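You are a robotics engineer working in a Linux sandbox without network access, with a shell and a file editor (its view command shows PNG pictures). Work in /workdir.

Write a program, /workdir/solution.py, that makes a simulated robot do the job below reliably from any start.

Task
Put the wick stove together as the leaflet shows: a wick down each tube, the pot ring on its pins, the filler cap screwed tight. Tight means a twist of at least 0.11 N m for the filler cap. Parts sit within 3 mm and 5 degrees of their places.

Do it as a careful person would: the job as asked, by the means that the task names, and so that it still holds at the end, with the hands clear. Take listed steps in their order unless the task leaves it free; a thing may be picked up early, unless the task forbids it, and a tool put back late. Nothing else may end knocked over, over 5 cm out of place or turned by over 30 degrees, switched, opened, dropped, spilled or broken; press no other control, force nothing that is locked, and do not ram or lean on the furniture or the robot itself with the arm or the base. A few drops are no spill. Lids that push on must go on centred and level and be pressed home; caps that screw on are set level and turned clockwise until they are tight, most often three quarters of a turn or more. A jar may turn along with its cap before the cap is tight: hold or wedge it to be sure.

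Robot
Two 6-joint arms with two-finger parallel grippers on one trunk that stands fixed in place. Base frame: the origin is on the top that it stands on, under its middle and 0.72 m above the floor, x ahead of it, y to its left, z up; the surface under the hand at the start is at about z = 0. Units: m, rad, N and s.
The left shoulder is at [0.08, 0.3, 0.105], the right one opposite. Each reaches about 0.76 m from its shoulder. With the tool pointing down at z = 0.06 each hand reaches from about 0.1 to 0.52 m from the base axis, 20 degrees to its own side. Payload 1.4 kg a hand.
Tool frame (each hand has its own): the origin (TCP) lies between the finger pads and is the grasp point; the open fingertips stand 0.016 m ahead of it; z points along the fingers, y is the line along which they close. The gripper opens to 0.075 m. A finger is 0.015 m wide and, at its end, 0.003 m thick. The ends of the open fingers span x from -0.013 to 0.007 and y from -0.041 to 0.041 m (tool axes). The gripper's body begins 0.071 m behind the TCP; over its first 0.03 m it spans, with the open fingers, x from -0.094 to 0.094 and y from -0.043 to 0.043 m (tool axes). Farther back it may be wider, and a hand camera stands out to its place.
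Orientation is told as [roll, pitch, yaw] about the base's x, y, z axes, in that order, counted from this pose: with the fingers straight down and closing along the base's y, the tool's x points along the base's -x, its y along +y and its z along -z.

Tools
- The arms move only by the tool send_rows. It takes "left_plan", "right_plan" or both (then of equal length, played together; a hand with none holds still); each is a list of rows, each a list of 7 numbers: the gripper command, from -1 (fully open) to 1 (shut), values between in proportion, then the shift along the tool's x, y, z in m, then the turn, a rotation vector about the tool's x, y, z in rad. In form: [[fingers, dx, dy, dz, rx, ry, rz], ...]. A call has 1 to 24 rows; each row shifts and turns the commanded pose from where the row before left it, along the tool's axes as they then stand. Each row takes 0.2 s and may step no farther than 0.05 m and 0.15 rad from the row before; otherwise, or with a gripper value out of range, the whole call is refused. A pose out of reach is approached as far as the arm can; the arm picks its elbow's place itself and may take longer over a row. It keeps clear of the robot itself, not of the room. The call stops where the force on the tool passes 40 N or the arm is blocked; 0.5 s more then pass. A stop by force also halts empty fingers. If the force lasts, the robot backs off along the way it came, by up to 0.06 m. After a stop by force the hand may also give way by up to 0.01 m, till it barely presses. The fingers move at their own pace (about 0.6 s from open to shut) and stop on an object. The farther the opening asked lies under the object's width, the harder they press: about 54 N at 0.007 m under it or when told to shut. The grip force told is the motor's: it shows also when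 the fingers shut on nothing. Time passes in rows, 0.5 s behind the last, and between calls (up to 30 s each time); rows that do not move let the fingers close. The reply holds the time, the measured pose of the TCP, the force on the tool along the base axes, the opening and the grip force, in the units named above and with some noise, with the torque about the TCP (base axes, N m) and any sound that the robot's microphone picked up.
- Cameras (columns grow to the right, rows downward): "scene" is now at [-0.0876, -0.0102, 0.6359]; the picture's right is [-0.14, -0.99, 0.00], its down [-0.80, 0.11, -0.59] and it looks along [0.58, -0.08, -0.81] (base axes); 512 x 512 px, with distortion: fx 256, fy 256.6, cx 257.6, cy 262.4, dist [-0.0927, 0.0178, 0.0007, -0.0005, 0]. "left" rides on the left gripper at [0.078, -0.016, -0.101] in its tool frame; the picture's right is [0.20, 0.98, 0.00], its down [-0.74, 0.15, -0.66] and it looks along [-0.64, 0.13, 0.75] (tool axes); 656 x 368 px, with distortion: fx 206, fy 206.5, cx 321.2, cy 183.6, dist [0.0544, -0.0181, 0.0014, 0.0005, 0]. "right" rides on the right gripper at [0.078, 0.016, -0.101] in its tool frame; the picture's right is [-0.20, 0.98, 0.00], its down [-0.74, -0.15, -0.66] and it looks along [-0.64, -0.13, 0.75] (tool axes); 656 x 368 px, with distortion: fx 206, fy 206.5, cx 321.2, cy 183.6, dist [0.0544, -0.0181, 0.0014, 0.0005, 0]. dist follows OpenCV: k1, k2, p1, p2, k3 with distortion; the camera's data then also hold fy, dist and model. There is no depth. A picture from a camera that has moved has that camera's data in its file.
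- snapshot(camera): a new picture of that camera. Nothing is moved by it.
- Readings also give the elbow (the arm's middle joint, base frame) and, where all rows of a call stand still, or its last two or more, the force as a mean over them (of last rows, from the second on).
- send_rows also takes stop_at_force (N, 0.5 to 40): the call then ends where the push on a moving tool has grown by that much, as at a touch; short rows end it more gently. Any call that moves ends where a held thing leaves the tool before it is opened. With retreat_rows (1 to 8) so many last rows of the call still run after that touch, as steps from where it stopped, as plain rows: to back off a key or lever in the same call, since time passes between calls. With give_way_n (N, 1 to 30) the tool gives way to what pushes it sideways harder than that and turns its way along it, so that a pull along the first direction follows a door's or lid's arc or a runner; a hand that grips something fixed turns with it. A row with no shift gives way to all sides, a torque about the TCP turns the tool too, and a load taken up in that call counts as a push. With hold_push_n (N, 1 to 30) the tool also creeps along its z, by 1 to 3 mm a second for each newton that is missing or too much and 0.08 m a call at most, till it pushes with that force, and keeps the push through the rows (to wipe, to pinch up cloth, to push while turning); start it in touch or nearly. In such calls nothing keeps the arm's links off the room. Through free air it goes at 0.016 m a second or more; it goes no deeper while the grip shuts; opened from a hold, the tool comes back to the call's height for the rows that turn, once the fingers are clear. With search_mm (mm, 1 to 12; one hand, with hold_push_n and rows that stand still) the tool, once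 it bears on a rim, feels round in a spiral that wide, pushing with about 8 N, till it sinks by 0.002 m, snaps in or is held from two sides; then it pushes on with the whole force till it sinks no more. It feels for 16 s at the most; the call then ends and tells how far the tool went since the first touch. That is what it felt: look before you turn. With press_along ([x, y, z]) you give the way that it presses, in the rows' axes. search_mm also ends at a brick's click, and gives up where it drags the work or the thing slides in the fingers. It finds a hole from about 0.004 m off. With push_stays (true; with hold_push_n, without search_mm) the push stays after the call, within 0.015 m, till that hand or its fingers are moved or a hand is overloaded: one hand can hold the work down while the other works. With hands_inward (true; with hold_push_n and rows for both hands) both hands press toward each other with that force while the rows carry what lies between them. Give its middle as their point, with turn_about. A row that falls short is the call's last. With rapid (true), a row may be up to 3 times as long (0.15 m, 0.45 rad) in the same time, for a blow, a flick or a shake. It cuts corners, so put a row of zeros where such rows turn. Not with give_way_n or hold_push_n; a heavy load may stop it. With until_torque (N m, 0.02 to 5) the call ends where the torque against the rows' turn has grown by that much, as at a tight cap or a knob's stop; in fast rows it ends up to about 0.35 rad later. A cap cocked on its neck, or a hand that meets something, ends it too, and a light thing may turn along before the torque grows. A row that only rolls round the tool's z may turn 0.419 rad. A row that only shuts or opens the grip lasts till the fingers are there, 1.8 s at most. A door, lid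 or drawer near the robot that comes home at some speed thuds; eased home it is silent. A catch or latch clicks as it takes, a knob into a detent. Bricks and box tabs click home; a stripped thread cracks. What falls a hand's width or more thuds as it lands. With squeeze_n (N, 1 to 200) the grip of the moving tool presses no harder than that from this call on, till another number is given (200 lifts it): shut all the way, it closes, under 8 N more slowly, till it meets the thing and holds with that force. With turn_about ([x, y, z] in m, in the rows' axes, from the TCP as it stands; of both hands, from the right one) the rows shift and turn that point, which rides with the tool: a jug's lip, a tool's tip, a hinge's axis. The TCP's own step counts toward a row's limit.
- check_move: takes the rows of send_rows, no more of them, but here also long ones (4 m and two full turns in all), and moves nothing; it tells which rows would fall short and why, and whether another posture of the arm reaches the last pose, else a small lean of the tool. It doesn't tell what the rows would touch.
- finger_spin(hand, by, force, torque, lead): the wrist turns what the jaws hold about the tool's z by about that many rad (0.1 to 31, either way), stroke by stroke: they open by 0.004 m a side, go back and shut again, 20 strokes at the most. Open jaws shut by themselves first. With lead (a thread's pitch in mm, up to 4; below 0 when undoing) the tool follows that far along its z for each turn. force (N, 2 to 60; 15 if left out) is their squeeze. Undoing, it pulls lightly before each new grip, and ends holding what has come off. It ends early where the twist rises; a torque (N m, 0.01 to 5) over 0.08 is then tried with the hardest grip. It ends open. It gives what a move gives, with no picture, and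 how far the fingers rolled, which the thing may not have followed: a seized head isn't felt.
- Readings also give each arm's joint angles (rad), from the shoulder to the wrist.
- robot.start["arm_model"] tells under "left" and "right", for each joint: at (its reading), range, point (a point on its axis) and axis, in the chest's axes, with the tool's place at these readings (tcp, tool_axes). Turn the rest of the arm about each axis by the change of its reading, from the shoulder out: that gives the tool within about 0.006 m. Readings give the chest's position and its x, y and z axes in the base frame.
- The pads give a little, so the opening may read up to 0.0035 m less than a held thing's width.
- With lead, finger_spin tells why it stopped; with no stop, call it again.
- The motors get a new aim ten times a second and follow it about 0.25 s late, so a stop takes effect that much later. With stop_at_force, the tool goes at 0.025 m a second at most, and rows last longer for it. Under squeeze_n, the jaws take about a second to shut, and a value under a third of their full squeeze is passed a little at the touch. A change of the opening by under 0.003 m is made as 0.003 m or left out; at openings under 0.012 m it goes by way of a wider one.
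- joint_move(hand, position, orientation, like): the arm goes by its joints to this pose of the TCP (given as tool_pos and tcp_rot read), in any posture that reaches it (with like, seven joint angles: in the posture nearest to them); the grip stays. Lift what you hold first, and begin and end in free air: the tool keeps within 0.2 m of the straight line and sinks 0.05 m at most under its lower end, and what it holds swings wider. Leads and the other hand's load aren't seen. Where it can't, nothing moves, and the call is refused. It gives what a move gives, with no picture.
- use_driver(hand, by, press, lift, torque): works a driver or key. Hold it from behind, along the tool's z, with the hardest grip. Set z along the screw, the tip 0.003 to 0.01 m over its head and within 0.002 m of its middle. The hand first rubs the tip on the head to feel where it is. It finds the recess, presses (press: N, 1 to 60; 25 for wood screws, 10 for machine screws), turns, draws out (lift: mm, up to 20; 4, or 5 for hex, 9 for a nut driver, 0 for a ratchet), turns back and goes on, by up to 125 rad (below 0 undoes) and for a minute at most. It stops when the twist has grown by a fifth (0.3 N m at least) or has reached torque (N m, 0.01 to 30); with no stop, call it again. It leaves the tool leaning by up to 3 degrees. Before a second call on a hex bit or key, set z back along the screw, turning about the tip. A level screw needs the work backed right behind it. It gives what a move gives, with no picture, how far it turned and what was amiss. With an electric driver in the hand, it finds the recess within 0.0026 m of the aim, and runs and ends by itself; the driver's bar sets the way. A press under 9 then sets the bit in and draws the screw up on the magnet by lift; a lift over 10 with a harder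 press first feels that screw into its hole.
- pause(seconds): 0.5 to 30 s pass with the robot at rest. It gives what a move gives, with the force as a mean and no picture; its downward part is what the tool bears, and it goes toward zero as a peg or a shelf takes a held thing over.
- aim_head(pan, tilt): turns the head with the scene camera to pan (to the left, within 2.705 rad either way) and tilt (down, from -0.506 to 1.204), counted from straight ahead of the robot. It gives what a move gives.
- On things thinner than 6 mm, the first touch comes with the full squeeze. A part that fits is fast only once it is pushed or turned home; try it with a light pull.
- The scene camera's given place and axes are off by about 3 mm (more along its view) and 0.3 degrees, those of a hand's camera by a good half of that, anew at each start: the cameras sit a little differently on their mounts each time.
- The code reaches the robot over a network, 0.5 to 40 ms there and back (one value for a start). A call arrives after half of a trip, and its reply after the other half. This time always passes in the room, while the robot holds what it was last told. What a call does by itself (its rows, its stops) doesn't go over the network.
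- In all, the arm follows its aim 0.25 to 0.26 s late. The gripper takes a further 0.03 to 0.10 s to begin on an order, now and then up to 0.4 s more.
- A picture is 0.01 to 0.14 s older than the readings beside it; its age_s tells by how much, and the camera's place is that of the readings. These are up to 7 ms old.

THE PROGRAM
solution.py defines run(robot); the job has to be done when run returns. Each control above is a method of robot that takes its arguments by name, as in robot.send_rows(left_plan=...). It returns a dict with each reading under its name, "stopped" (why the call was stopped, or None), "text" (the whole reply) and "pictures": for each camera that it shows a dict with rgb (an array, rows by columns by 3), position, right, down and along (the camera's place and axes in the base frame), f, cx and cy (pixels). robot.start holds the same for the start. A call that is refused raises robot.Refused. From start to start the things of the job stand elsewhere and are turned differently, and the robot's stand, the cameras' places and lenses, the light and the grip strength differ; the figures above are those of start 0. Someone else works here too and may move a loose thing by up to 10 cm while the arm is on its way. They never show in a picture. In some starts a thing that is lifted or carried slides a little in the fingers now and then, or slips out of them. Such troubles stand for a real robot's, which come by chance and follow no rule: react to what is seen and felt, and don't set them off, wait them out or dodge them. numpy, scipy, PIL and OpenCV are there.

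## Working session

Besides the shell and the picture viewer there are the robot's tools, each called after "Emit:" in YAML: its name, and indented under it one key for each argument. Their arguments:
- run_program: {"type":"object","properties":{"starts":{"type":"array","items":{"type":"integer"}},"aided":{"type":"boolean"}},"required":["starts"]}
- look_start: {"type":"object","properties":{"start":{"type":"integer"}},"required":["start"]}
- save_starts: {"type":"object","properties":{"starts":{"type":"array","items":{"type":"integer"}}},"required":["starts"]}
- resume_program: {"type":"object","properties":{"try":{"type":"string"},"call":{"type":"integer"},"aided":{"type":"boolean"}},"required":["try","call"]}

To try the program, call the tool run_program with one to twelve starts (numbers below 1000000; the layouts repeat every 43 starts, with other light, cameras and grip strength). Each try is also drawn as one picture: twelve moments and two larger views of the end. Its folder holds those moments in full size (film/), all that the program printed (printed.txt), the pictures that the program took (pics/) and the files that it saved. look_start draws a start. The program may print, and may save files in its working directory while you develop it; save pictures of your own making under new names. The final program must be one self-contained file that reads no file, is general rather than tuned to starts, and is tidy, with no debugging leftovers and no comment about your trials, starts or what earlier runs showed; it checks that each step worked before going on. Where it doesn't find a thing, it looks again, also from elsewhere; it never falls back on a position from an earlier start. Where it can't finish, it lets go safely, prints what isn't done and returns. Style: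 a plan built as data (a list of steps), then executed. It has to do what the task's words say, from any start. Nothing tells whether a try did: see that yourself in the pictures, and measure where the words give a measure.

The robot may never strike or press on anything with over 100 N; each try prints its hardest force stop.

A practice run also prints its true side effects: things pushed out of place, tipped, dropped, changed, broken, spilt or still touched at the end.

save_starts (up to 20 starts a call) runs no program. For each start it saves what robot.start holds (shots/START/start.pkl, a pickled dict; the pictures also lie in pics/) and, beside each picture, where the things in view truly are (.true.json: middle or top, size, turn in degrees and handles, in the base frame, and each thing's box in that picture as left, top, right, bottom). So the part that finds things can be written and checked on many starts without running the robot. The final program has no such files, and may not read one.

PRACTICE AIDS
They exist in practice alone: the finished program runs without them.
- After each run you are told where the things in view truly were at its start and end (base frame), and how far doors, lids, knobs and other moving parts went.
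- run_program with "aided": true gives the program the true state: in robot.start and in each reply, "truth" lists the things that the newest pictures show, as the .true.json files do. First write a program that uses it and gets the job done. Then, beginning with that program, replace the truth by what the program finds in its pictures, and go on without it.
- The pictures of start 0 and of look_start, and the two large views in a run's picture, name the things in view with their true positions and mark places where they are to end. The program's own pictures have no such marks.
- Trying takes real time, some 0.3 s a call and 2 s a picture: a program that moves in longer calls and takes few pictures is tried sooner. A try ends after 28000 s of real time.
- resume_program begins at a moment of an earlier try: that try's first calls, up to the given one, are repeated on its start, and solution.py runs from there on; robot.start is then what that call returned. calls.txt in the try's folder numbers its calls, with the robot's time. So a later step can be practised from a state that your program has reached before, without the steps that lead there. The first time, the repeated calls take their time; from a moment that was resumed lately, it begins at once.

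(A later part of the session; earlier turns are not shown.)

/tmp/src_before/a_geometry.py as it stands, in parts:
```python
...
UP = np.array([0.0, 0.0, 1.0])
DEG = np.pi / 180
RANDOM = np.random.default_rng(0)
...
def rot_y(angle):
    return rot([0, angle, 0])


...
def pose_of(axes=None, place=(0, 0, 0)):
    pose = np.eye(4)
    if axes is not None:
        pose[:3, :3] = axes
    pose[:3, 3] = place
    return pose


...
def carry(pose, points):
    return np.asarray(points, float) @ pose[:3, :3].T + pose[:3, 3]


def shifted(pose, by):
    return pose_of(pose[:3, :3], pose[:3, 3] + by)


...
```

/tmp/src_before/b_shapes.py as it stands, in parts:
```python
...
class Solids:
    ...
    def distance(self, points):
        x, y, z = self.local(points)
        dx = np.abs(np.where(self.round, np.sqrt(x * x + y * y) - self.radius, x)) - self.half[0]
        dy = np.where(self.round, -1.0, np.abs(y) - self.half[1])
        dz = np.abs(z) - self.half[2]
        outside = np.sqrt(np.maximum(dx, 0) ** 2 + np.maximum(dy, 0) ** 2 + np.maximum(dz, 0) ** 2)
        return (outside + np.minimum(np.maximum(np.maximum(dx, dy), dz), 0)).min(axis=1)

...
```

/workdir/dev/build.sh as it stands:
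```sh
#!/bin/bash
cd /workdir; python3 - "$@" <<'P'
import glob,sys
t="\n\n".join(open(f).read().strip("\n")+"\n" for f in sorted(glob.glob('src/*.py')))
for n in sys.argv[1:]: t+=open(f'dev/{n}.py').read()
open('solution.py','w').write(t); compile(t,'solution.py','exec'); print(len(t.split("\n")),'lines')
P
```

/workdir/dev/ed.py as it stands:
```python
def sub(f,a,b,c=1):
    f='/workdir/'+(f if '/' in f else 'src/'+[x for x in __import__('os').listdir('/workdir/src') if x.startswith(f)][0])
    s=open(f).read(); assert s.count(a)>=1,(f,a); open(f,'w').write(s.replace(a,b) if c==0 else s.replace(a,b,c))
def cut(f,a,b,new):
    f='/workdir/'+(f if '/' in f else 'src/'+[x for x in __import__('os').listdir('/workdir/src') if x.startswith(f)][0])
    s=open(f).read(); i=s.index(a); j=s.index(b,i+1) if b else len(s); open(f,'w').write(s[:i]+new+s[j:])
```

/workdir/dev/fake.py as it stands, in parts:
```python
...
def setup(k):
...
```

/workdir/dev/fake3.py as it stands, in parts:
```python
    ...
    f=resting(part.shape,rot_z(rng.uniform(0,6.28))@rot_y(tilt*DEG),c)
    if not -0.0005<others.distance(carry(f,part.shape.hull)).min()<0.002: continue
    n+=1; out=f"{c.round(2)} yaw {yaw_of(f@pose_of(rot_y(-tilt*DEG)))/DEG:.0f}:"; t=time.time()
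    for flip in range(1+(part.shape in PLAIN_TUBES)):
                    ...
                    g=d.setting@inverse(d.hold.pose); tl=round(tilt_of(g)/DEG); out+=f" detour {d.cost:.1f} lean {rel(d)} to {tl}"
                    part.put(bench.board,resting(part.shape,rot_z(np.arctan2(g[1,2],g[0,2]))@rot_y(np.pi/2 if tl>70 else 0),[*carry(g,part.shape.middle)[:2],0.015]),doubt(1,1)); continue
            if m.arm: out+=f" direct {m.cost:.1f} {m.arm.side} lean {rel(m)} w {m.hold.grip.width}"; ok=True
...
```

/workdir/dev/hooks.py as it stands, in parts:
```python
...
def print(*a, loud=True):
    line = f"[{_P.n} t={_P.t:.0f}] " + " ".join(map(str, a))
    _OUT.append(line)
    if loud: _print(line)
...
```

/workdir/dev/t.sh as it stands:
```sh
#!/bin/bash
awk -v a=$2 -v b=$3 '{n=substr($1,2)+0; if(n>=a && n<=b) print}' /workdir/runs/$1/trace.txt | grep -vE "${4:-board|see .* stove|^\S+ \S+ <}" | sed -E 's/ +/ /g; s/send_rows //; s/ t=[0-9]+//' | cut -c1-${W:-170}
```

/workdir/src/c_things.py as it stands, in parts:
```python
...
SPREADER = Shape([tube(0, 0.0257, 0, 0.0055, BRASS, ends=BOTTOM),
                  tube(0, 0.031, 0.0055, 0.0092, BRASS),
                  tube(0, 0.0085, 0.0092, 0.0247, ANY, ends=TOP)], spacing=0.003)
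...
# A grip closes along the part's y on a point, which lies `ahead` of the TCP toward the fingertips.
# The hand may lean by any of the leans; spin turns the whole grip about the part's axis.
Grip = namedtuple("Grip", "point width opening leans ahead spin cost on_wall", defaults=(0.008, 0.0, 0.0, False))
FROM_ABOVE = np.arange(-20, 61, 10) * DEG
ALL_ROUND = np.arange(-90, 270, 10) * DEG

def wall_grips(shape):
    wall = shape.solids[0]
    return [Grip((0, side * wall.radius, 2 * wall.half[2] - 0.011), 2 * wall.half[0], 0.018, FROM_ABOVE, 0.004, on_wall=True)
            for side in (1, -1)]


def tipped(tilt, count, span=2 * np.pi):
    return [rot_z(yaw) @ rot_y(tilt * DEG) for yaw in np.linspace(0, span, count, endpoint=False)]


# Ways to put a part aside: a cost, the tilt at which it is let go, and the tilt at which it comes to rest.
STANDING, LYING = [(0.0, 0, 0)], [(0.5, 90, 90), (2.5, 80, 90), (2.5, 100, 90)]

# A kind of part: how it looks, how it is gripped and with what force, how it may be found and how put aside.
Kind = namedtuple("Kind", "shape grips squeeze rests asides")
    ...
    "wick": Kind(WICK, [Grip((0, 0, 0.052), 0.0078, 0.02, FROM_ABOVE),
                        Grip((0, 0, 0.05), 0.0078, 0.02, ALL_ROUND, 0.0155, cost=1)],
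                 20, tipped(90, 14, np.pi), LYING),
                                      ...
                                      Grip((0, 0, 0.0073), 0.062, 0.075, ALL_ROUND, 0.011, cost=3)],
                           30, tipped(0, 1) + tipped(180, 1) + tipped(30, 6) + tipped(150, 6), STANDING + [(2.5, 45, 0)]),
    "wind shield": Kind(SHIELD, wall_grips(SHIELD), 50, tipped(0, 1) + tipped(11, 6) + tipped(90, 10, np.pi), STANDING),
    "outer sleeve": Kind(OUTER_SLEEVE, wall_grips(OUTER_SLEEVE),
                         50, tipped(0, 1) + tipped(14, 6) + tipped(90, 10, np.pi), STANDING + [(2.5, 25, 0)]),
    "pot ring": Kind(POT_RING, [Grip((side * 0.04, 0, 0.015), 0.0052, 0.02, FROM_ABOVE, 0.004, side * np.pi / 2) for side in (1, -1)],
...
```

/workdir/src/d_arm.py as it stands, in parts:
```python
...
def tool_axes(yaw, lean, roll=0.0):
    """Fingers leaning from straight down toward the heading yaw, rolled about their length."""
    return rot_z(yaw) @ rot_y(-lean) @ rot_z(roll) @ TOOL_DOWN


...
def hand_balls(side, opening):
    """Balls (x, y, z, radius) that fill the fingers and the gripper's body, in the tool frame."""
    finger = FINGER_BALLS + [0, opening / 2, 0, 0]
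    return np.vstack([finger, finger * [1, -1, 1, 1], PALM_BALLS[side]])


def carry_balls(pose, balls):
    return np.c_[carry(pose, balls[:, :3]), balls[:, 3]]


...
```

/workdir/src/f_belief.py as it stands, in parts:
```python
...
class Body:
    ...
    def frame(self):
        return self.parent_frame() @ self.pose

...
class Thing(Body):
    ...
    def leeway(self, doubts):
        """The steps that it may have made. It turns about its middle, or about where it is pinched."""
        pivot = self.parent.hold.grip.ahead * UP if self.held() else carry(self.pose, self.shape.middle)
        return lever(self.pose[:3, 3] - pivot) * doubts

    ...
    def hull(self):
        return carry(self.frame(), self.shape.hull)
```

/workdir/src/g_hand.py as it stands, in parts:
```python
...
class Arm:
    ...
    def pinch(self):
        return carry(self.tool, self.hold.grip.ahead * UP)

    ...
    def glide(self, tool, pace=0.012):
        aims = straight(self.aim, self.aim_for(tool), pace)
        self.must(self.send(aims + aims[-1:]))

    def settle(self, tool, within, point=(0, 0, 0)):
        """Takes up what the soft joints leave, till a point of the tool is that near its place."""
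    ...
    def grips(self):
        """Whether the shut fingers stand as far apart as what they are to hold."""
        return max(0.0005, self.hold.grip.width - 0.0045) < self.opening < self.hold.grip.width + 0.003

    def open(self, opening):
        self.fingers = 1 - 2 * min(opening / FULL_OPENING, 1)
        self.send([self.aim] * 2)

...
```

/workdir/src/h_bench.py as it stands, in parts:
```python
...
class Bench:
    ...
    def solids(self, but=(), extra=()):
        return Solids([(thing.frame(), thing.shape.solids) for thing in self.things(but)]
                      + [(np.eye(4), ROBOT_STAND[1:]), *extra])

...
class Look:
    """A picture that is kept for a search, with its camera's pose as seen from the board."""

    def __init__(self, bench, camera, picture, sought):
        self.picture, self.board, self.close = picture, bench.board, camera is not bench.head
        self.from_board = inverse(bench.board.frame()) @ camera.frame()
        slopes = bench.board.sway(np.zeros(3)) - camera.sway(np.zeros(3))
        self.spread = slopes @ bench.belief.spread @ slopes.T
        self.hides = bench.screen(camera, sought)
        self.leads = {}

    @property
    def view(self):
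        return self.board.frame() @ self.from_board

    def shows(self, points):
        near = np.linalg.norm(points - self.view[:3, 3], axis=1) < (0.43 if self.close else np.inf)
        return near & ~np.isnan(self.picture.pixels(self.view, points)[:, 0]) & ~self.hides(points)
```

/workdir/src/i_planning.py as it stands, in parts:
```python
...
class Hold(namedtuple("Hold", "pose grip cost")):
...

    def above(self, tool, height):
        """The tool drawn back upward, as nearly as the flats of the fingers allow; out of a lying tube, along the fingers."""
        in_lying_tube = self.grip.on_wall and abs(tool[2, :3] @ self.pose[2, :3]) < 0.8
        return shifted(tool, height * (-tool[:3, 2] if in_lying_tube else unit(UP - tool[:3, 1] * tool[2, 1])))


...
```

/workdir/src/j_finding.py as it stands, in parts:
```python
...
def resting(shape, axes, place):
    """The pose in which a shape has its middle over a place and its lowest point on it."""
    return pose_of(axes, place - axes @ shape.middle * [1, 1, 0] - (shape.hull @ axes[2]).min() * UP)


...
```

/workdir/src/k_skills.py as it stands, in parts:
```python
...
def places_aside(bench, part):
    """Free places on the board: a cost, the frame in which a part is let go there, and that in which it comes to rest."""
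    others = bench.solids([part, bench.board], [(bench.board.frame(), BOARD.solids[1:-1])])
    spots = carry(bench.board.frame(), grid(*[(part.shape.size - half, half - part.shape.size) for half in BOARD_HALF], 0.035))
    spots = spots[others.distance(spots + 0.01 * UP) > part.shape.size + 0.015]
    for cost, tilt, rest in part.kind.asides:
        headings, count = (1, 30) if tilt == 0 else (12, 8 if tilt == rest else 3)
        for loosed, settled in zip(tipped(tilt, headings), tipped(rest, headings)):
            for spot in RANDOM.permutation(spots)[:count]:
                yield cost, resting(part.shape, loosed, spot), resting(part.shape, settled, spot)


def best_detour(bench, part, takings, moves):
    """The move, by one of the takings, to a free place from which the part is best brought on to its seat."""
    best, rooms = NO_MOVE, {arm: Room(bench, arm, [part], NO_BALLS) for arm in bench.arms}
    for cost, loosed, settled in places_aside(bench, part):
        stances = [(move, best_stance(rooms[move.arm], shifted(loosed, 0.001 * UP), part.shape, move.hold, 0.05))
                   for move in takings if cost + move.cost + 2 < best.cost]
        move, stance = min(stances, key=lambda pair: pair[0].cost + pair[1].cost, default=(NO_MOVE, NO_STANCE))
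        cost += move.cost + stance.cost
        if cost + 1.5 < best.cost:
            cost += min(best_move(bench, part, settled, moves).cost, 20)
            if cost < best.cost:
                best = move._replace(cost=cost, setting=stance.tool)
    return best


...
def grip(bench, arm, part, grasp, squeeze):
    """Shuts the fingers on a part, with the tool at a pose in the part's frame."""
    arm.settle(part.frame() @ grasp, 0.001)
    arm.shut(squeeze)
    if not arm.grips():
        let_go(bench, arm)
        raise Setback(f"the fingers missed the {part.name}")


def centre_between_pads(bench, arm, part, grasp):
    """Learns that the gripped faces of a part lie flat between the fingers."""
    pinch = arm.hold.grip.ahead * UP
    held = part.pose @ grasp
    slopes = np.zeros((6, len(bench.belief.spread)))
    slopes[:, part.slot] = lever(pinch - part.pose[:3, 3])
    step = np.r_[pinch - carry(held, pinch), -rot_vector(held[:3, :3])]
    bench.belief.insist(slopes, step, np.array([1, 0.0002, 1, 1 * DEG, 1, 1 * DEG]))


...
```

```bash
cd /workdir; sed -i 's/-0.0005<others/-0.001<others/' dev/fake3.py; (python3 dev/fake3.py 16 outer 90 20 > /tmp/o1 &  python3 dev/fake3.py 16 spreader 155 10 > /tmp/o2; wait; cat /tmp/o1 /tmp/o2); cd dev; python3 - <<'E'
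from fake import *
robot,bench=setup(16); arm=bench.arms[0]
for name in ('outer sleeve','wind shield'):
    part=[p for p in bench.parts if p.name==name][0]
    for g in part.kind.grips[:1]:
      for op in (0.018,0.026):
        for lean in np.arange(20,81,10)*DEG:
            balls=hand_balls('left',op); axes=tool_axes(0,lean); pose=pose_of(axes,g.point-g.ahead*axes[:,2])
            print(round((part.shape.body.distance(carry(pose,balls[:,:3]))-balls[:,3]).min()*1000,1),end=' ')
        print(name,op)
for tilt in (150,155,160,165): 
    f=resting(SPREADER,rot_y(tilt*DEG),np.zeros(3)); h=carry(f,SPREADER.hull); print(tilt,f[:3,3], h[SPREADER.hull[:,2]>0.02,2].min(), h[SPREADER.hull[:,2]<0.02,2].min(), carry(f,[0,0,0.0073]))
E
```

```text
252 cells
[0.46 0.28 0.01] yaw 103: direct 3.4 left lean 50 w 0.002799999999999997 0s
[0.24 0.03 0.06] yaw 141: NONE NONE 0s
[ 0.15  0.04 -0.  ] yaw 161: direct 3.5 left lean 50 w 0.002799999999999997 0s
[ 0.27 -0.44  0.01] yaw 5: NONE NONE 0s
[0.46 0.34 0.01] yaw 86: direct 3.5 left lean 50 w 0.002799999999999997 0s
[ 0.44 -0.14  0.01] yaw 39: NONE NONE 0s
[ 0.26 -0.26  0.01] yaw -73: NONE NONE 0s
[0.5  0.34 0.01] yaw -140: direct 4.7 left lean 40 w 0.002799999999999997 0s
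[0.33 0.28 0.01] yaw 173: NONE NONE 0s
[0.28 0.39 0.01] yaw 118: direct 3.5 left lean 50 w 0.002799999999999997 0s
[ 0.26 -0.37  0.01] yaw 57: NONE NONE 0s
[ 0.23 -0.44  0.01] yaw -170: NONE NONE 0s
[ 0.49 -0.08  0.01] yaw -26: NONE NONE 0s
[ 0.32 -0.02  0.11] yaw -146: NONE NONE 0s
[ 0.5  -0.15  0.01] yaw 14: NONE direct 4.7 left lean 50 w 0.002799999999999997 0s
[0.5  0.22 0.01] yaw -115: direct 3.6 left lean 50 w 0.002799999999999997 0s
[0.34 0.33 0.01] yaw -160: direct 4.5 right lean 50 w 0.002799999999999997 0s
[0.26 0.33 0.01] yaw 89: NONE direct 4.3 left lean 50 w 0.002799999999999997 0s
[ 0.28 -0.37  0.01] yaw 174: NONE NONE 0s
[0.29 0.2  0.04] yaw 130: direct 3.9 left lean 50 w 0.002799999999999997 0s
252 cells
[ 0.14 -0.25 -0.  ] yaw -125: NONE 1s
[0.24 0.03 0.06] yaw 141: detour 10.5 lean -80 to 45 direct 2.1 left lean 30 w 0.018 3s
[0.45 0.15 0.01] yaw -43: NONE 2s
[ 0.15 -0.43 -0.  ] yaw -46: NONE 1s
[ 0.15  0.04 -0.  ] yaw 161: NONE 3s
[ 0.27 -0.44  0.01] yaw 5: NONE 2s
[0.46 0.34 0.01] yaw 86: NONE 1s
[ 0.44 -0.14  0.01] yaw 39: NONE 2s
[ 0.26 -0.26  0.01] yaw -73: NONE 4s
[0.5  0.34 0.01] yaw -140: NONE 0sTraceback (most recent call last):
  File "<stdin>", line 2, in <module>
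  File "/workdir/dev/fake.py", line 22, in setup
    robot=Fake(k); bench=Bench(robot); T={o['name']:o for o in robot.truth}
  File "/workdir/dev/fake.py", line 10, in __init__
    s.start=pickle.load(open(f'shots/{k}/start.pkl','rb')); s.r=dict(s.start); s.n=0; s.rows=0
                        ~~~~^^^^^^^^^^^^^^^^^^^^^^^^^^^^^
FileNotFoundError: [Errno 2] No such file or directory: 'shots/16/start.pkl'
```

```bash
cd /workdir; cat > /tmp/t.py <<'E'
import sys; sys.path.insert(0,'dev')
from fake import *
robot,bench=setup(16); arm=bench.arms[0]
for name in ('outer sleeve','wind shield'):
    part=[p for p in bench.parts if p.name==name][0]
    for g in part.kind.grips[:1]:
      for op,dz in ((0.018,0),(0.026,0),(0.018,0.004),(0.026,0.004),(0.036,0.004)):
        for lean in np.r_[-80,-70,-60,-50,-40,-30,np.arange(20,91,10)]*DEG:
            balls=hand_balls('left',op); axes=tool_axes(0,lean); pose=pose_of(axes,g.point+dz*UP-g.ahead*axes[:,2])
            print(f"{(part.shape.body.distance(carry(pose,balls[:,:3]))-balls[:,3]).min()*1000:5.1f}",end=' ')
        print(name,op,dz)
for tilt in (150,155,160,165): 
    f=resting(SPREADER,rot_y(tilt*DEG),np.zeros(3)); h=carry(f,SPREADER.hull); print(tilt,f[:3,3], h[SPREADER.hull[:,2]>0.02,2].min(), h[SPREADER.hull[:,2]<0.02,2].min(), carry(f,[0,0,0.0073]))
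# lowest finger point against lean, grip point at height 0
for ahead in (0.011,0.014):
  for lean in np.arange(-70,71,10)*DEG:
    axes=tool_axes(0,lean); pose=pose_of(axes,-ahead*axes[:,2]); b=carry_balls(pose,hand_balls('left',0.075)); print(f"{lean/DEG:.0f}:{(b[:,2]-b[:,3]).min()*1000:.0f}",end=' ')
  print()
E
python3 /tmp/t.py
```

```text
 -8.7  -8.8  -8.2  -6.9  -5.9  -5.6   3.7   5.0   5.0   2.8  -0.6  -6.0  -7.3  -7.7 outer sleeve 0.018 0
 -9.1  -9.2  -8.9  -9.3  -7.4  -6.8   7.3   8.5   8.7   5.8   1.1  -3.7  -9.2  -8.3 outer sleeve 0.026 0
 -8.7  -8.8  -6.7  -6.9  -5.7  -4.9   4.7   5.1   5.5   4.5   1.8  -2.7  -7.3  -7.7 outer sleeve 0.018 0.004
 -9.1  -9.2  -8.9  -8.9  -7.4  -5.0   8.0   8.8   9.3   7.8   4.3  -1.3  -7.1  -8.3 outer sleeve 0.026 0.004
-10.9  -9.1  -7.3  -6.8  -6.2  -5.5  12.1  13.4  13.8  11.2   6.3   0.3  -7.4 -10.6 outer sleeve 0.036 0.004
-11.4 -10.6 -11.3  -7.3  -7.5  -5.8   4.6   5.6   5.6   4.2   1.3  -3.6 -10.9 -11.6 wind shield 0.018 0
-11.9 -10.6  -9.9  -9.4  -8.9  -6.7   8.4   9.3   9.4   7.6   3.9  -2.6  -8.1  -8.8 wind shield 0.026 0
-11.4 -10.6  -8.0  -7.3  -7.5  -5.8   5.4   5.6   5.9   5.3   3.4  -0.8  -7.4 -11.6 wind shield 0.018 0.004
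-11.9 -10.6  -9.0  -9.2  -8.8  -6.7   9.0   9.5   9.8   9.0   6.5   1.0  -6.6  -8.8 wind shield 0.026 0.004
-11.3 -11.1 -11.9  -9.4  -7.1  -6.1  13.5  14.3  14.6  13.3   9.6   2.6  -5.2 -10.1 wind shield 0.036 0.004
150 [-0.0062  0.      0.0254] 0.0 0.002354001314094939 [-0.0025  0.      0.0191]
155 [-0.0052  0.      0.0258] 0.0 0.004691515912173649 [-0.0021  0.      0.0192]
160 [-0.0042  0.      0.026 ] 0.0 0.006993325241345962 [-0.0017  0.      0.0191]
165 [-0.0032  0.      0.026 ] 0.0 0.009241911142746397 [-0.0013  0.      0.0189]
-70:-71 -60:-53 -50:-34 -40:-15 -30:-9 -20:-9 -10:-8 0:-7 10:-8 20:-8 30:-8 40:-8 50:-8 60:-34 70:-59 
-70:-70 -60:-52 -50:-32 -40:-12 -30:-7 -20:-6 -10:-5 0:-4 10:-5 20:-5 30:-6 40:-6 50:-6 60:-32 70:-58 
```

```bash
cd /workdir/dev; cat > /tmp/e.py <<'E'
from ed import *
cut('c_','def wall_grips','def tipped','''def wall_grips(shape):
    """Grips on a tube's rim. The wide and shallow ones give the hand more ways to lean."""
    wall = shape.solids[0]
    return [Grip((0, side * wall.radius, 2 * wall.half[2] - depth), 2 * wall.half[0], opening, FROM_ABOVE, 0.004, 0, cost, True)
            for side in (1, -1) for depth, opening, cost in ((0.011, 0.018, 0), (0.007, 0.032, 1))]


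''')
sub('c_','STANDING + [(2.5, 45, 0)]','STANDING + [(2.5, 65, 0), (4, 125, 148)]')
sub('c_','tipped(150, 6)','tipped(148, 6)')
sub('dev/fake3.py',"rot_y(np.pi/2 if tl>70 else 0)","rot_y(148*DEG if tl>110 else np.pi/2 if tl>70 else 0)")
E
PYTHONPATH=. python3 /tmp/e.py; cd ..; (python3 dev/fake3.py 16 outer 90 20 > /tmp/o1 &  python3 dev/fake3.py 16 spreader 148 12 > /tmp/o2; wait; cat /tmp/o1 /tmp/o2 | sed 's/ w 0.00279*7//'); python3 - <<'E'
import json
for o in json.load(open('/workdir/shots/16/pics/000_scene.true.json'))['things']:
    if 'wick' not in o['name']: print(o['name'],o['centre'],o.get('size'))
E
```

```text
252 cells
[0.46 0.28 0.01] yaw 103: direct 3.4 left lean 50 0s
[0.24 0.03 0.06] yaw 141: NONE NONE 0s
[ 0.15  0.04 -0.  ] yaw 161: direct 3.5 left lean 50 0s
[ 0.27 -0.44  0.01] yaw 5: NONE NONE 0s
[0.46 0.34 0.01] yaw 86: direct 3.5 left lean 50 0s
[ 0.44 -0.14  0.01] yaw 39: NONE NONE 0s
[ 0.26 -0.26  0.01] yaw -73: NONE detour 7.0 lean 60 to 0 direct 3.2 right lean 50 1s
[0.5  0.34 0.01] yaw -140: direct 4.7 left lean 40 0s
[0.33 0.28 0.01] yaw 173: detour 8.6 lean 60 to 0 direct 3.1 right lean 50 1s
[0.28 0.39 0.01] yaw 118: direct 3.5 left lean 50 0s
[ 0.26 -0.37  0.01] yaw 57: detour 6.9 lean 60 to 0 direct 3.1 right lean 50 1s
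[ 0.23 -0.44  0.01] yaw -170: detour 6.7 lean 60 to 0 direct 3.2 right lean 50 1s
[ 0.49 -0.08  0.01] yaw -26: NONE NONE 0s
[ 0.32 -0.02  0.11] yaw -146: NONE detour 6.3 lean 60 to 0 direct 2.9 left lean 50 1s
[ 0.5  -0.15  0.01] yaw 14: NONE direct 4.7 left lean 50 0s
[0.5  0.22 0.01] yaw -115: direct 3.6 left lean 50 0s
[0.34 0.33 0.01] yaw -160: direct 4.5 right lean 50 0s
[0.26 0.33 0.01] yaw 89: detour 6.1 lean 60 to 0 direct 2.9 left lean 50 1s
[ 0.28 -0.37  0.01] yaw 174: NONE NONE 0s
[0.29 0.2  0.04] yaw 130: direct 3.9 left lean 50 0s
252 cells
[0.46 0.28 0.01] yaw 103: NONE 1s
[ 0.14 -0.25 -0.  ] yaw -125: detour 31.4 lean -170 to 125 detour 10.4 lean 120 to 65 direct 2.2 right lean 30 w 0.018 9s
[0.24 0.03 0.06] yaw 141: detour 9.7 lean -80 to 65 direct 2.1 left lean 40 w 0.018 4s
[0.45 0.15 0.01] yaw -43: detour 29.3 lean 150 to 125 detour 28.8 lean 160 to 125 detour 29.1 lean 180 to 125 12s
[ 0.15 -0.43 -0.  ] yaw -46: detour 17.3 lean 130 to 65 direct 2.2 left lean 30 w 0.018 3s
[ 0.15  0.04 -0.  ] yaw 161: detour 11.8 lean -100 to 65 direct 2.1 left lean 30 w 0.018 7s
[ 0.27 -0.44  0.01] yaw 5: detour 28.8 lean 150 to 125 detour 28.8 lean 170 to 125 detour 28.9 lean 160 to 125 15s
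[0.46 0.34 0.01] yaw 86: detour 31.0 lean 160 to 125 detour 28.8 lean 160 to 125 detour 29.1 lean 170 to 125 9s
[ 0.44 -0.14  0.01] yaw 39: detour 29.0 lean 160 to 125 detour 28.6 lean 150 to 125 detour 28.7 lean 170 to 125 17s
[ 0.26 -0.26  0.01] yaw -73: detour 9.9 lean 120 to 65 direct 2.0 right lean 30 w 0.018 5s
[0.5  0.34 0.01] yaw -140: NONE 0s
[ 0.16  0.34 -0.  ] yaw -69: NONE 1s
inner sleeve [0.487, 0.043, 0.053] [0.059, 0.059, 0.075]
outer sleeve [0.278, 0.374, 0.055] [0.102, 0.102, 0.08]
wind shield [0.467, 0.35, 0.043] [0.134, 0.134, 0.055]
pot ring [0.42, -0.336, 0.039] [0.182, 0.175, 0.024]
filler cap [0.183, -0.185, 0.016] [0.031, 0.03, 0.017]
stove tank [0.315, -0.041, 0.111] [0.245, 0.204, 0.192]
```

```bash
cd /workdir/dev; cat > /tmp/e.py <<'E'
from ed import *
cut('c_','# Ways to put a part aside','# A kind of part','''def asides(cost, tilt, rest, spots):
    return [(cost, loosed, settled, spots) for loosed, settled in zip(tipped(tilt, 12), tipped(rest, 12))]


# Ways to put a part aside: a cost, its axes when it is let go and when it has come to rest, and how many spots to try.
# A spreader that is upside down is first laid with its knob toward the robot; from there it can be tipped over.
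STANDING = [(0.0, np.eye(3), np.eye(3), 30)]
LYING = asides(0.5, 90, 90, 8) + asides(2.5, 80, 90, 3) + asides(2.5, 100, 90, 3)
TIPPED_OVER = asides(2.5, 65, 0, 3) + [(4.0, rot_y(-148 * DEG), rot_y(-148 * DEG), 30)]

''')
sub('c_','STANDING + [(2.5, 65, 0), (4, 125, 148)]','STANDING + TIPPED_OVER')
sub('c_','STANDING + [(2.5, 25, 0)]','STANDING + asides(2.5, 25, 0, 3)')
cut('k_','    for cost, tilt, rest in part.kind.asides:','def best_detour','''    return [(cost, resting(part.shape, loosed, spot), resting(part.shape, settled, spot))
            for cost, loosed, settled, count in part.kind.asides for spot in RANDOM.permutation(spots)[:count]]


''')
E
PYTHONPATH=. python3 /tmp/e.py; cd ..; (python3 dev/fake3.py 16 wick 90 14 > /tmp/o1; python3 dev/fake3.py 16 cap 90 10 high >> /tmp/o1) &  python3 dev/fake3.py 16 spreader 148 12 > /tmp/o2; wait; cat /tmp/o1 /tmp/o2 | sed 's/ w 0.00279*7//'
```

```text
252 cells
[0.46 0.28 0.01] yaw 103: NONE NONE 1s
[ 0.51  0.4  -0.  ] yaw 147: NONE NONE 1s
[ 0.14 -0.25 -0.  ] yaw -125: NONE NONE 1s
[0.24 0.03 0.06] yaw 141: direct 5.5 right lean 70 w 0.0078 0s
[0.45 0.15 0.01] yaw -43: NONE NONE 1s
[ 0.15 -0.43 -0.  ] yaw -46: NONE NONE 1s
[ 0.15  0.04 -0.  ] yaw 161: NONE NONE 1s
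[ 0.27 -0.44  0.01] yaw 5: NONE NONE 1s
[0.46 0.34 0.01] yaw 86: NONE NONE 1s
[ 0.44 -0.14  0.01] yaw 39: NONE NONE 1s
[0.5  0.34 0.01] yaw -140: NONE NONE 1s
[ 0.16  0.34 -0.  ] yaw -69: NONE NONE 1s
[0.33 0.28 0.01] yaw 173: NONE NONE 1s
[ 0.32 -0.2   0.01] yaw -133: NONE NONE 1s
252 cells
[ 0.32 -0.1   0.06] yaw -50: NONE 1s
[ 0.34 -0.1   0.06] yaw -160: NONE 1s
[ 0.23 -0.02  0.06] yaw -1: detour 13.2 lean 150 to 100 direct 3.0 right lean 70 w 0.03 7s
[ 0.32 -0.12  0.06] yaw -95: direct 3.8 right lean 60 w 0.03 0s
[ 0.27 -0.08  0.06] yaw -37: NONE 1s
[ 0.24 -0.07  0.06] yaw 45: detour 9.9 lean 150 to 100 direct 3.1 right lean 70 w 0.03 4s
[0.38 0.03 0.06] yaw 79: NONE 1s
[0.34 0.06 0.06] yaw 123: NONE 1s
[ 0.23 -0.06  0.06] yaw -104: direct 10.0 right lean -20 w 0.03 4s
[0.37 0.05 0.06] yaw -159: NONE 1s
252 cells
[0.46 0.28 0.01] yaw 103: NONE 0s
[ 0.14 -0.25 -0.  ] yaw -125: detour 31.8 lean -170 to 148 detour 11.9 lean -100 to 65 direct 2.1 right lean 30 w 0.018 8s
[0.24 0.03 0.06] yaw 141: detour 10.0 lean -80 to 65 direct 2.2 left lean 30 w 0.018 4s
[0.45 0.15 0.01] yaw -43: detour 30.9 lean -170 to 148 detour 11.9 lean -100 to 65 direct 2.1 right lean 30 w 0.018 8s
[ 0.15 -0.43 -0.  ] yaw -46: NONE 1s
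[ 0.15  0.04 -0.  ] yaw 161: detour 12.0 lean -100 to 65 direct 2.1 left lean 30 w 0.018 9s
[ 0.27 -0.44  0.01] yaw 5: detour 31.1 lean -170 to 148 detour 10.8 lean -100 to 65 direct 2.0 right lean 30 w 0.018 9s
[0.46 0.34 0.01] yaw 86: NONE 1s
[ 0.44 -0.14  0.01] yaw 39: detour 29.4 lean -160 to 148 detour 28.7 lean -150 to 148 detour 10.8 lean -100 to 65 14s
[ 0.26 -0.26  0.01] yaw -73: detour 9.9 lean 120 to 65 direct 2.0 right lean 30 w 0.018 5s
[0.5  0.34 0.01] yaw -140: NONE 0s
[ 0.16  0.34 -0.  ] yaw -69: NONE 1s
```

```bash
cd /workdir/dev; cat > /tmp/e.py <<'E'
from ed import *
sub('c_','''# The hand may lean by any of the leans; spin turns the whole grip about the part's axis.
Grip = namedtuple("Grip", "point width opening leans ahead spin cost on_wall", defaults=(0.008, 0.0, 0.0, False))''',
'''# The hand may lean by any of the leans; spin turns the whole grip about the part's axis.
# Before the fingers shut they go on by the dip, which takes their tips down to what a thin part lies on.
Grip = namedtuple("Grip", "point width opening leans ahead spin cost on_wall dip", defaults=(0.008, 0.0, 0.0, False, 0.0))''')
sub('c_','ALL_ROUND, 0.0155, cost=1)','ALL_ROUND, 0.0195, cost=1, dip=0.007)')
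sub('k_','''    arm.settle(part.frame() @ grasp, 0.001)
''','''    arm.settle(part.frame() @ grasp, 0.001)
    if arm.hold.grip.dip:
        arm.glide(shifted(arm.tool, arm.hold.grip.dip * arm.tool[:3, 2]), 0.004)
''')
sub('g_','''        return carry(self.tool, self.hold.grip.ahead * UP)''','''        return carry(self.tool, self.hold.pinch)''')
sub('f_','self.parent.hold.grip.ahead * UP if','self.parent.hold.pinch if')
sub('k_','pinch = arm.hold.grip.ahead * UP','pinch = arm.hold.pinch')
sub('i_','''    def above(self, tool, height):''','''    @property
    def pinch(self):
        """The point in the tool's frame where the fingers hold the part."""
        return (self.grip.ahead - self.grip.dip / 2) * UP

    def above(self, tool, height):''')
E
PYTHONPATH=. python3 /tmp/e.py; cd ..; sed -i 's/^    n+=1; out=/    f=shifted(f,0.0007*UP); n+=1; out=/' dev/fake3.py; python3 dev/fake3.py 16 wick 90 14; dev/build.sh hooks drops
```

```text
252 cells
[0.46 0.28 0.01] yaw 103: NONE detour 11.7 lean 90 to 100 direct 5.1 left lean 70 w 0.0078 7s
[ 0.51  0.4  -0.  ] yaw 147: NONE NONE 1s
[ 0.14 -0.25 -0.  ] yaw -125: NONE NONE 1s
[0.24 0.03 0.06] yaw 141: direct 5.3 right lean 70 w 0.0078 0s
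[0.45 0.15 0.01] yaw -43: detour 11.4 lean 100 to 100 direct 5.1 left lean 70 w 0.0078 9s
[ 0.15 -0.43 -0.  ] yaw -46: NONE NONE 1s
[ 0.15  0.04 -0.  ] yaw 161: detour 9.3 lean -90 to 90 direct 5.0 right lean 70 w 0.0078 21s
[ 0.27 -0.44  0.01] yaw 5: direct 5.5 right lean 70 w 0.0078 0s
[0.46 0.34 0.01] yaw 86: detour 10.0 lean 100 to 90 direct 5.1 left lean 70 w 0.0078 12s
[ 0.44 -0.14  0.01] yaw 39: detour 9.5 lean 100 to 90 direct 5.0 right lean 70 w 0.0078 12s
[0.5  0.34 0.01] yaw -140: detour 9.9 lean -80 to 90 direct 5.2 left lean 70 w 0.0078 8s
[ 0.16  0.34 -0.  ] yaw -69: direct 6.5 left lean 70 w 0.0078 0s
[0.33 0.28 0.01] yaw 173: detour 9.7 lean -90 to 90 direct 5.1 left lean 70 w 0.0078 9s
[ 0.32 -0.2   0.01] yaw -133: direct 8.3 right lean -40 w 0.0078 17s
2198 lines
```

Emit:
run_program:
  starts: [87,102,96,107]
  aided: true

```text
start 87: the program ran to its end; ended at 1987 s after 994 calls; force stops 0; side effects: none; picture: runs/026_start87/film.png
truly, at the start (base frame, m): waxed wick middle [0.3, 0.295, 0.044], turned -90.0 degrees; waxed wick middle [0.34, 0.295, 0.044], turned -90.0 degrees; waxed wick middle [0.38, 0.295, 0.044], turned -90.0 degrees; waxed wick middle [0.3, 0.255, 0.044], turned -90.0 degrees; waxed wick middle [0.34, 0.255, 0.044], turned -90.0 degrees; waxed wick middle [0.38, 0.255, 0.044], turned -90.0 degrees; inner sleeve middle [0.585, 0.153, 0.029], turned -94.0 degrees; outer sleeve middle [0.177, 0.359, 0.052], turned -111.0 degrees; wind shield middle [0.402, 0.41, 0.043], turned 41.0 degrees; flame spreader middle [0.215, -0.236, 0.028], turned -131.0 degrees; pot ring middle [0.42, -0.236, 0.039], turned -90.0 degrees; filler cap middle [0.145, -0.144, 0.009], turned -111.0 degrees;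 wick board middle [0.36, 0.07, 0.022], turned -90.0 degrees; stove tank middle [0.315, 0.059, 0.111], turned -90.0 degrees; wick stove leaflet middle [0.628, -0.19, 0.133], turned -90.0 degrees
truly, at the end (base frame, m): waxed wick middle [0.296, 0.226, 0.044], turned -105.0 degrees; inner sleeve middle [0.315, 0.079, 0.143], turned -9.0 degrees; outer sleeve middle [0.315, 0.079, 0.145], turned 168.0 degrees; wind shield middle [0.315, 0.079, 0.133], turned -66.0 degrees; flame spreader middle [0.315, 0.079, 0.186], turned -95.0 degrees; pot ring middle [0.315, 0.09, 0.207], turned -90.0 degrees; filler cap middle [0.315, -0.048, 0.082], turned -84.0 degrees; stove tank middle [0.315, 0.059, 0.111], turned -90.0 degrees; wick board middle [0.36, 0.07, 0.022], turned -90.0 degrees; wick stove leaflet middle [0.628, -0.19, 0.133], turned -90.0 degrees
[91 t=260] DROPPED wick [0.284 0.213 0.166] stove [0.315 0.085]
[92 t=262] setback: dev drop
[105 t=292] setback: the wick isn't where it was
[119 t=333] setback: the wick isn't where it was
[144 t=414] setback: the wick isn't where it was
[167 t=477] setback: the wick isn't where it was
[199 t=568] setback: the wick isn't where it was
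[225 t=645] setback: the wick isn't where it was
[225 t=645] GAVE UP ON wick True [0.281 0.029 0.107] 95
[274 t=718] DROPPED wick [0.374 0.146 0.216] stove [0.316 0.085]
[275 t=720] setback: dev drop
[462 t=1042] DROPPED inner sleeve [0.327 0.083 0.209] stove [0.316 0.085]
[463 t=1047] setback: dev drop
[546 t=1187] DROPPED wind shield [0.44  0.299 0.199] stove [0.317 0.085]
[547 t=1189] setback: dev drop
[561 t=1206] setback: the wind shield isn't to be seen in the hand
[600 t=1273] setback: the wind shield isn't to be seen in the hand
[660 t=1360] DROPPED outer sleeve [0.258 0.302 0.193] stove [0.317 0.084]
[661 t=1362] setback: dev drop
[675 t=1381] setback: the outer sleeve isn't to be seen in the hand
[739 t=1495] DROPPED pot ring [ 0.432 -0.016  0.261] stove [0.317 0.084]
[740 t=1496] setback: dev drop
[777 t=1565] setback: something is in the way of the right hand
[847 t=1691] DROPPED filler cap [ 0.3   -0.097  0.108] stove [0.317 0.084]
[848 t=1694] setback: dev drop
[988 t=1978] twist on the cap: 0.68 N m
[994 t=1987] the stove is put together
[994 t=1987] finished; cpu 585

start 102: the program ran to its end; ended at 1533 s after 807 calls; force stops 0; side effects: ks spreader was dropped, not set down; ks inner was dropped, not set down; ks outer was dropped, not set down; ks grate was dropped, not set down; picture: runs/026_start102/film.png
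truly, at the start (base frame, m): waxed wick middle [0.3, 0.195, 0.044], turned -90.0 degrees; waxed wick middle [0.34, 0.195, 0.044], turned -90.0 degrees; waxed wick middle [0.38, 0.195, 0.044], turned -90.0 degrees; waxed wick middle [0.3, 0.155, 0.044], turned -90.0 degrees; waxed wick middle [0.34, 0.155, 0.044], turned -90.0 degrees; waxed wick middle [0.38, 0.155, 0.044], turned -90.0 degrees; inner sleeve middle [0.487, 0.043, 0.053], turned -105.0 degrees; outer sleeve middle [0.278, 0.374, 0.055], turned -101.0 degrees; wind shield middle [0.467, 0.35, 0.043], turned -45.0 degrees; pot ring middle [0.42, -0.336, 0.039], turned -90.0 degrees; filler cap middle [0.183, -0.185, 0.016], turned 5.0 degrees; wick stove leaflet middle [0.628, -0.29, 0.133], turned -90.0 degrees; stove tank middle [0.315, -0.041, 0.111], turned -90.0 degrees; wick board middle [0.36, -0.03, 0.022], turned -90.0 degrees
truly, at the end (base frame, m): inner sleeve middle [0.314, -0.02, 0.143], turned 34.0 degrees; outer sleeve middle [0.315, -0.02, 0.145], turned -64.0 degrees; wind shield middle [0.314, -0.02, 0.133], turned -129.0 degrees; flame spreader middle [0.314, -0.02, 0.186], turned 97.0 degrees; pot ring middle [0.308, -0.024, 0.207], turned 30.0 degrees; filler cap middle [0.315, -0.148, 0.082], turned 93.0 degrees; wick stove leaflet middle [0.64, -0.293, 0.133], turned -93.0 degrees; stove tank middle [0.315, -0.041, 0.111], turned -90.0 degrees; wick board middle [0.36, -0.03, 0.022], turned -90.0 degrees
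[76 t=174] DROPPED wick [0.327 0.02  0.168] stove [ 0.318 -0.021]
[77 t=176] setback: dev drop
[268 t=435] DROPPED inner sleeve [0.45  0.033 0.23 ] stove [ 0.318 -0.022]
[269 t=439] setback: dev drop
[390 t=747] DROPPED flame spreader [ 0.304 -0.079  0.222] stove [ 0.319 -0.021]
[391 t=749] setback: dev drop
[522 t=981] DROPPED outer sleeve [0.359 0.055 0.332] stove [ 0.32  -0.013]
[523 t=983] setback: dev drop
[612 t=1165] DROPPED pot ring [ 0.432 -0.131  0.235] stove [ 0.318 -0.022]
[613 t=1166] setback: dev drop
[679 t=1286] DROPPED filler cap [ 0.231 -0.159  0.11 ] stove [ 0.318 -0.022]
[680 t=1288] setback: dev drop
[801 t=1526] twist on the cap: 0.47 N m
[807 t=1534] the stove is put together
[807 t=1534] finished; cpu 425

start 96: the program ran to its end; ended at 4546 s after 1785 calls; force stops 0; side effects: ks outer on the floor; ks inner was dropped, not set down; ks shield was dropped, not set down; ks spreader was dropped, not set down; ks outer was dropped, not set down; picture: runs/026_start96/film.png
truly, at the start (base frame, m): waxed wick middle [0.33, 0.145, 0.044], turned -90.0 degrees; waxed wick middle [0.33, 0.105, 0.044], turned -90.0 degrees; inner sleeve middle [0.284, 0.298, 0.053], turned 91.0 degrees; outer sleeve middle [0.159, 0.161, 0.055], turned -78.0 degrees; wind shield middle [0.417, 0.281, 0.043], turned 159.0 degrees; pot ring middle [0.37, -0.386, 0.039], turned -90.0 degrees; filler cap middle [0.254, -0.251, 0.024], turned 34.0 degrees; wick stove leaflet middle [0.578, -0.34, 0.133], turned -90.0 degrees; wick board middle [0.31, -0.08, 0.022], turned -90.0 degrees; stove tank middle [0.265, -0.091, 0.111], turned -90.0 degrees
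truly, at the end (base frame, m): inner sleeve middle [0.264, -0.072, 0.143], turned -86.0 degrees; wind shield middle [0.264, -0.071, 0.133], turned 86.0 degrees; flame spreader middle [0.263, -0.071, 0.186], turned 99.0 degrees; pot ring middle [0.257, -0.076, 0.207], turned 30.0 degrees; filler cap middle [0.265, -0.2, 0.082], turned 95.0 degrees; wick stove leaflet middle [0.578, -0.34, 0.133], turned -90.0 degrees; stove tank middle [0.265, -0.092, 0.111], turned -90.0 degrees; wick board middle [0.31, -0.08, 0.022], turned -90.0 degrees
[114 t=278] DROPPED wick [0.302 0.029 0.291] stove [ 0.265 -0.072]
[115 t=280] setback: dev drop
[121 t=291] setback: no hand can take the wick
[126 t=302] setback: no hand can take the wick
[132 t=319] setback: no hand can take the wick
[214 t=459] DROPPED wick [ 0.316 -0.043  0.207] stove [ 0.266 -0.072]
[215 t=461] setback: dev drop
[242 t=533] setback: no hand can take the wick
[264 t=579] setback: the fingers missed the wick
[312 t=742] setback: the wick isn't to be found
[337 t=801] setback: the fingers missed the wick
[475 t=1049] DROPPED inner sleeve [0.325 0.044 0.304] stove [ 0.266 -0.073]
[476 t=1054] setback: dev drop
[529 t=1242] setback: the inner sleeve isn't to be found
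[582 t=1442] setback: the inner sleeve isn't to be found
[672 t=1679] DROPPED flame spreader [ 0.301 -0.053  0.306] stove [ 0.266 -0.073]
[673 t=1681] setback: dev drop
[725 t=1807] setback: the flame spreader isn't where it was
[744 t=1864] setback: the flame spreader isn't where it was
[754 t=1887] setback: the flame spreader isn't where it was
[764 t=1909] setback: the flame spreader isn't where it was
[776 t=1940] setback: the flame spreader isn't where it was
[865 t=2102] DROPPED wind shield [ 0.332 -0.02   0.283] stove [ 0.266 -0.073]
[866 t=2103] setback: dev drop
[958 t=2270] DROPPED outer sleeve [0.149 0.068 0.268] stove [ 0.266 -0.074]
[959 t=2271] setback: dev drop
[1110 t=2854] setback: the outer sleeve isn't to be found
[1157 t=3062] setback: the outer sleeve isn't to be found
[1207 t=3259] setback: the outer sleeve isn't to be found
[1255 t=3444] setback: the outer sleeve isn't to be found
[1290 t=3588] setback: the left arm has no free way
[1332 t=3758] setback: the left arm has no place to go to
[1332 t=3758] GAVE UP ON outer sleeve False [0.149 0.068 0.268] 12
[1384 t=3847] DROPPED filler cap [ 0.262 -0.199  0.115] stove [ 0.266 -0.073]
[1385 t=3850] setback: dev drop
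[1536 t=4212] setback: the filler cap doesn't go into its seat
[1568 t=4237] setback: the filler cap doesn't go into its seat
[1779 t=4539] twist on the cap: 0.35 N m
[1785 t=4546] the stove is put together
[1785 t=4546] finished; cpu 1790

start 107: the program ran to its end; ended at 2751 s after 1234 calls; force stops 0; side effects: none; picture: runs/026_start107/film.png
truly, at the start (base frame, m): waxed wick middle [0.25, 0.245, 0.044], turned -90.0 degrees; waxed wick middle [0.29, 0.245, 0.044], turned -90.0 degrees; waxed wick middle [0.33, 0.245, 0.044], turned -90.0 degrees; waxed wick middle [0.25, 0.205, 0.044], turned -90.0 degrees; waxed wick middle [0.29, 0.205, 0.044], turned -90.0 degrees; waxed wick middle [0.33, 0.205, 0.044], turned -90.0 degrees; inner sleeve middle [0.45, 0.19, 0.053], turned 38.0 degrees; outer sleeve middle [0.211, 0.327, 0.055], turned -178.0 degrees; wind shield middle [0.468, 0.393, 0.043], turned -126.0 degrees; flame spreader middle [0.215, -0.235, 0.028], turned -90.0 degrees; pot ring middle [0.37, -0.286, 0.039], turned -90.0 degrees; wick stove leaflet middle [0.578, -0.24, 0.133], turned -90.0 degrees; wick board middle [0.31, 0.02, 0.022], turned -90.0 degrees; stove tank middle [0.265, 0.009, 0.111], turned -90.0 degrees
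truly, at the end (base frame, m): waxed wick middle [0.313, 0.14, 0.019], turned -93.0 degrees; waxed wick middle [0.293, 0.17, 0.044], turned -112.0 degrees; inner sleeve middle [0.264, 0.029, 0.143], turned 106.0 degrees; outer sleeve middle [0.264, 0.03, 0.145], turned 92.0 degrees; wind shield middle [0.265, 0.029, 0.133], turned 168.0 degrees; flame spreader middle [0.263, 0.029, 0.186], turned -7.0 degrees; pot ring middle [0.264, 0.038, 0.207], turned -91.0 degrees; filler cap middle [0.263, -0.099, 0.082], turned -68.0 degrees; wick stove leaflet middle [0.578, -0.24, 0.133], turned -90.0 degrees; stove tank middle [0.264, 0.009, 0.111], turned -91.0 degrees; wick board middle [0.31, 0.02, 0.022], turned -90.0 degrees
[61 t=210] DROPPED wick [0.297 0.127 0.21 ] stove [0.266 0.029]
[62 t=212] setback: dev drop
[76 t=261] setback: the wick isn't where it was
[93 t=311] setback: no hand can take the wick
[170 t=448] DROPPED wick [0.298 0.162 0.147] stove [0.266 0.029]
[171 t=450] setback: dev drop
[202 t=530] setback: the fingers missed the wick
[227 t=592] setback: the fingers missed the wick
[275 t=728] setback: the fingers missed the wick
[292 t=800] setback: the wick isn't where it was
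[307 t=839] setback: no hand can take the wick
[357 t=997] setback: the wick isn't to be found
[357 t=997] GAVE UP ON wick False [0.241 0.08  0.11 ] 81
[472 t=1139] DROPPED wick [0.33  0.092 0.192] stove [0.267 0.029]
[473 t=1141] setback: dev drop
[490 t=1181] setback: the wick isn't where it was
[504 t=1217] setback: the wick isn't where it was
[518 t=1255] setback: the wick isn't where it was
[536 t=1314] setback: the wick isn't where it was
[542 t=1327] setback: no hand can take the wick
[549 t=1347] setback: no hand can take the wick
[549 t=1347] GAVE UP ON wick True [ 0.488 -0.326  0.007] 91
[623 t=1481] DROPPED inner sleeve [0.285 0.051 0.186] stove [0.266 0.029]
[624 t=1486] setback: dev drop
[712 t=1685] setback: something is in the way of the left hand
[728 t=1713] setback: the inner sleeve isn't to be seen in the hand
[828 t=1874] DROPPED wind shield [0.474 0.275 0.141] stove [0.266 0.029]
[829 t=1876] setback: dev drop
[891 t=2051] setback: the inner sleeve doesn't sit in its place
[960 t=2172] DROPPED outer sleeve [0.304 0.203 0.25 ] stove [0.266 0.029]
[961 t=2173] setback: dev drop
[1105 t=2510] DROPPED filler cap [ 0.244 -0.277  0.086] stove [0.267 0.028]
[1106 t=2513] setback: dev drop
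[1228 t=2742] twist on the cap: 0.36 N m
[1234 t=2751] the stove is put together
[1234 t=2751] finished; cpu 935
```

```bash
cd /workdir; W=175 dev/t.sh 026_start87 92 146 | grep -v "send\|rows=" | head -60
```

```text
[92] setback: dev drop
[92] > recover 
[94] > review 
[94] > fit_part wick wick
[94] > find 
[94] candidate wick: ev 0 wit 0 at [0.284 0.212 0.168] tilt 7 looks 0
[96] candidate wick: ev 10 wit 1 at [0.303 0.232 0.044] tilt 55 looks 1
[98] candidate wick: ev 24 wit 1 at [0.3 0.232 0.05 ] tilt 95 looks 2
[100] candidate wick: ev 20 wit 2 at [0.308 0.233 0.043] tilt 93 looks 3
[100] off_seat wick: side 118.3 up -23.5 tilt 86.9
[100] > post_watch wick wick 
[101] move wick left cost 5.8 lean 40 grip (0, 0, 0.05) from [0.308 0.233 0.043] tilt 87
[101] > take wick 
[105] see left wick: False 0.12/46 0.17/37 moved 0.0mm 0.0deg
[105] setback: the wick isn't where it was
[105] > recover 
[106] > fit_part wick wick
[106] > find 
[106] candidate wick: ev 0 wit 0 at [0.309 0.233 0.043] tilt 87 looks 0
[110] candidate wick: ev 17 wit 1 at [0.272 0.049 0.113] tilt 90 looks 1
[112] candidate wick: ev 14 wit 1 at [0.32 0.054 0.118] tilt 85 looks 2
[115] candidate wick: ev 22 wit 2 at [0.33 0.037 0.114] tilt 89 looks 3
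[115] off_seat wick: side 83.1 up 49.3 tilt 91.0
[115] > post_watch wick wick 
[116] move wick right cost 7.5 lean -40 grip (0, 0, 0.05) from [0.33 0.037 0.114] tilt 91
[116] > take wick 
[119] see right wick: False 0.23/32 0.33/30 moved 0.0mm 0.0deg
[119] setback: the wick isn't where it was
[119] > recover 
[120] > fit_part wick wick
[120] > find 
[120] candidate wick: ev 0 wit 0 at [0.33 0.037 0.114] tilt 91 looks 0
[122] candidate wick: ev 12 wit 1 at [0.289 0.018 0.119] tilt 64 looks 1
[124] candidate wick: ev 17 wit 1 at [0.288 0.02 0.115] tilt 69 looks 2
[126] candidate wick: ev 13 wit 1 at [0.312 0.017 0.111] tilt 91 looks 3
[127] candidate wick: ev 14 wit 0 at [0.314 0.018 0.108] tilt 93 looks 4
[129] candidate wick: ev 15 wit 0 at [0.362 0.054 0.108] tilt 93 looks 5
[131] candidate wick: ev 15 wit 1 at [0.31 0.018 0.109] tilt 96 looks 6
[133] candidate wick: ev 22 wit 1 at [0.31 0.018 0.109] tilt 97 looks 7
[135] candidate wick: ev 23 wit 1 at [0.31 0.018 0.108] tilt 97 looks 8
[137] candidate wick: ev 18 wit 1 at [0.313 0.017 0.109] tilt 90 looks 9
[139] candidate wick: ev 20 wit 2 at [0.406 0.519 0.015] tilt 91 looks 10
[139] off_seat wick: side 413.2 up -49.9 tilt 89.4
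[139] > post_watch wick wick 
[141] move wick left cost 7.3 lean -40 grip (0, 0, 0.05) from [0.406 0.519 0.015] tilt 89
[141] > take wick 
[144] see left wick: False 0.20/32 0.21/33 moved 0.0mm 0.0deg
[144] setback: the wick isn't where it was
[144] > recover 
[145] > fit_part wick wick
[145] > find 
[145] candidate wick: ev 0 wit 0 at [0.406 0.519 0.015] tilt 89 looks 0
```

```bash
cd /workdir/dev; cat pic.py; Z=1.0 python3 pic.py 026_start87 96 98 100 105 110 115
```

```text
"""pic.py RUN n1 n2 ...: the raw pictures of these calls"""
from ov import *
run=runs(sys.argv[1]); ims=[label(draw(load_pic(run,int(n))['rgb'],[],float(os.environ.get('Z',1)),None),n) for n in sys.argv[2:]]
tile(ims,min(len(ims),int(os.environ.get('C',2))))
```

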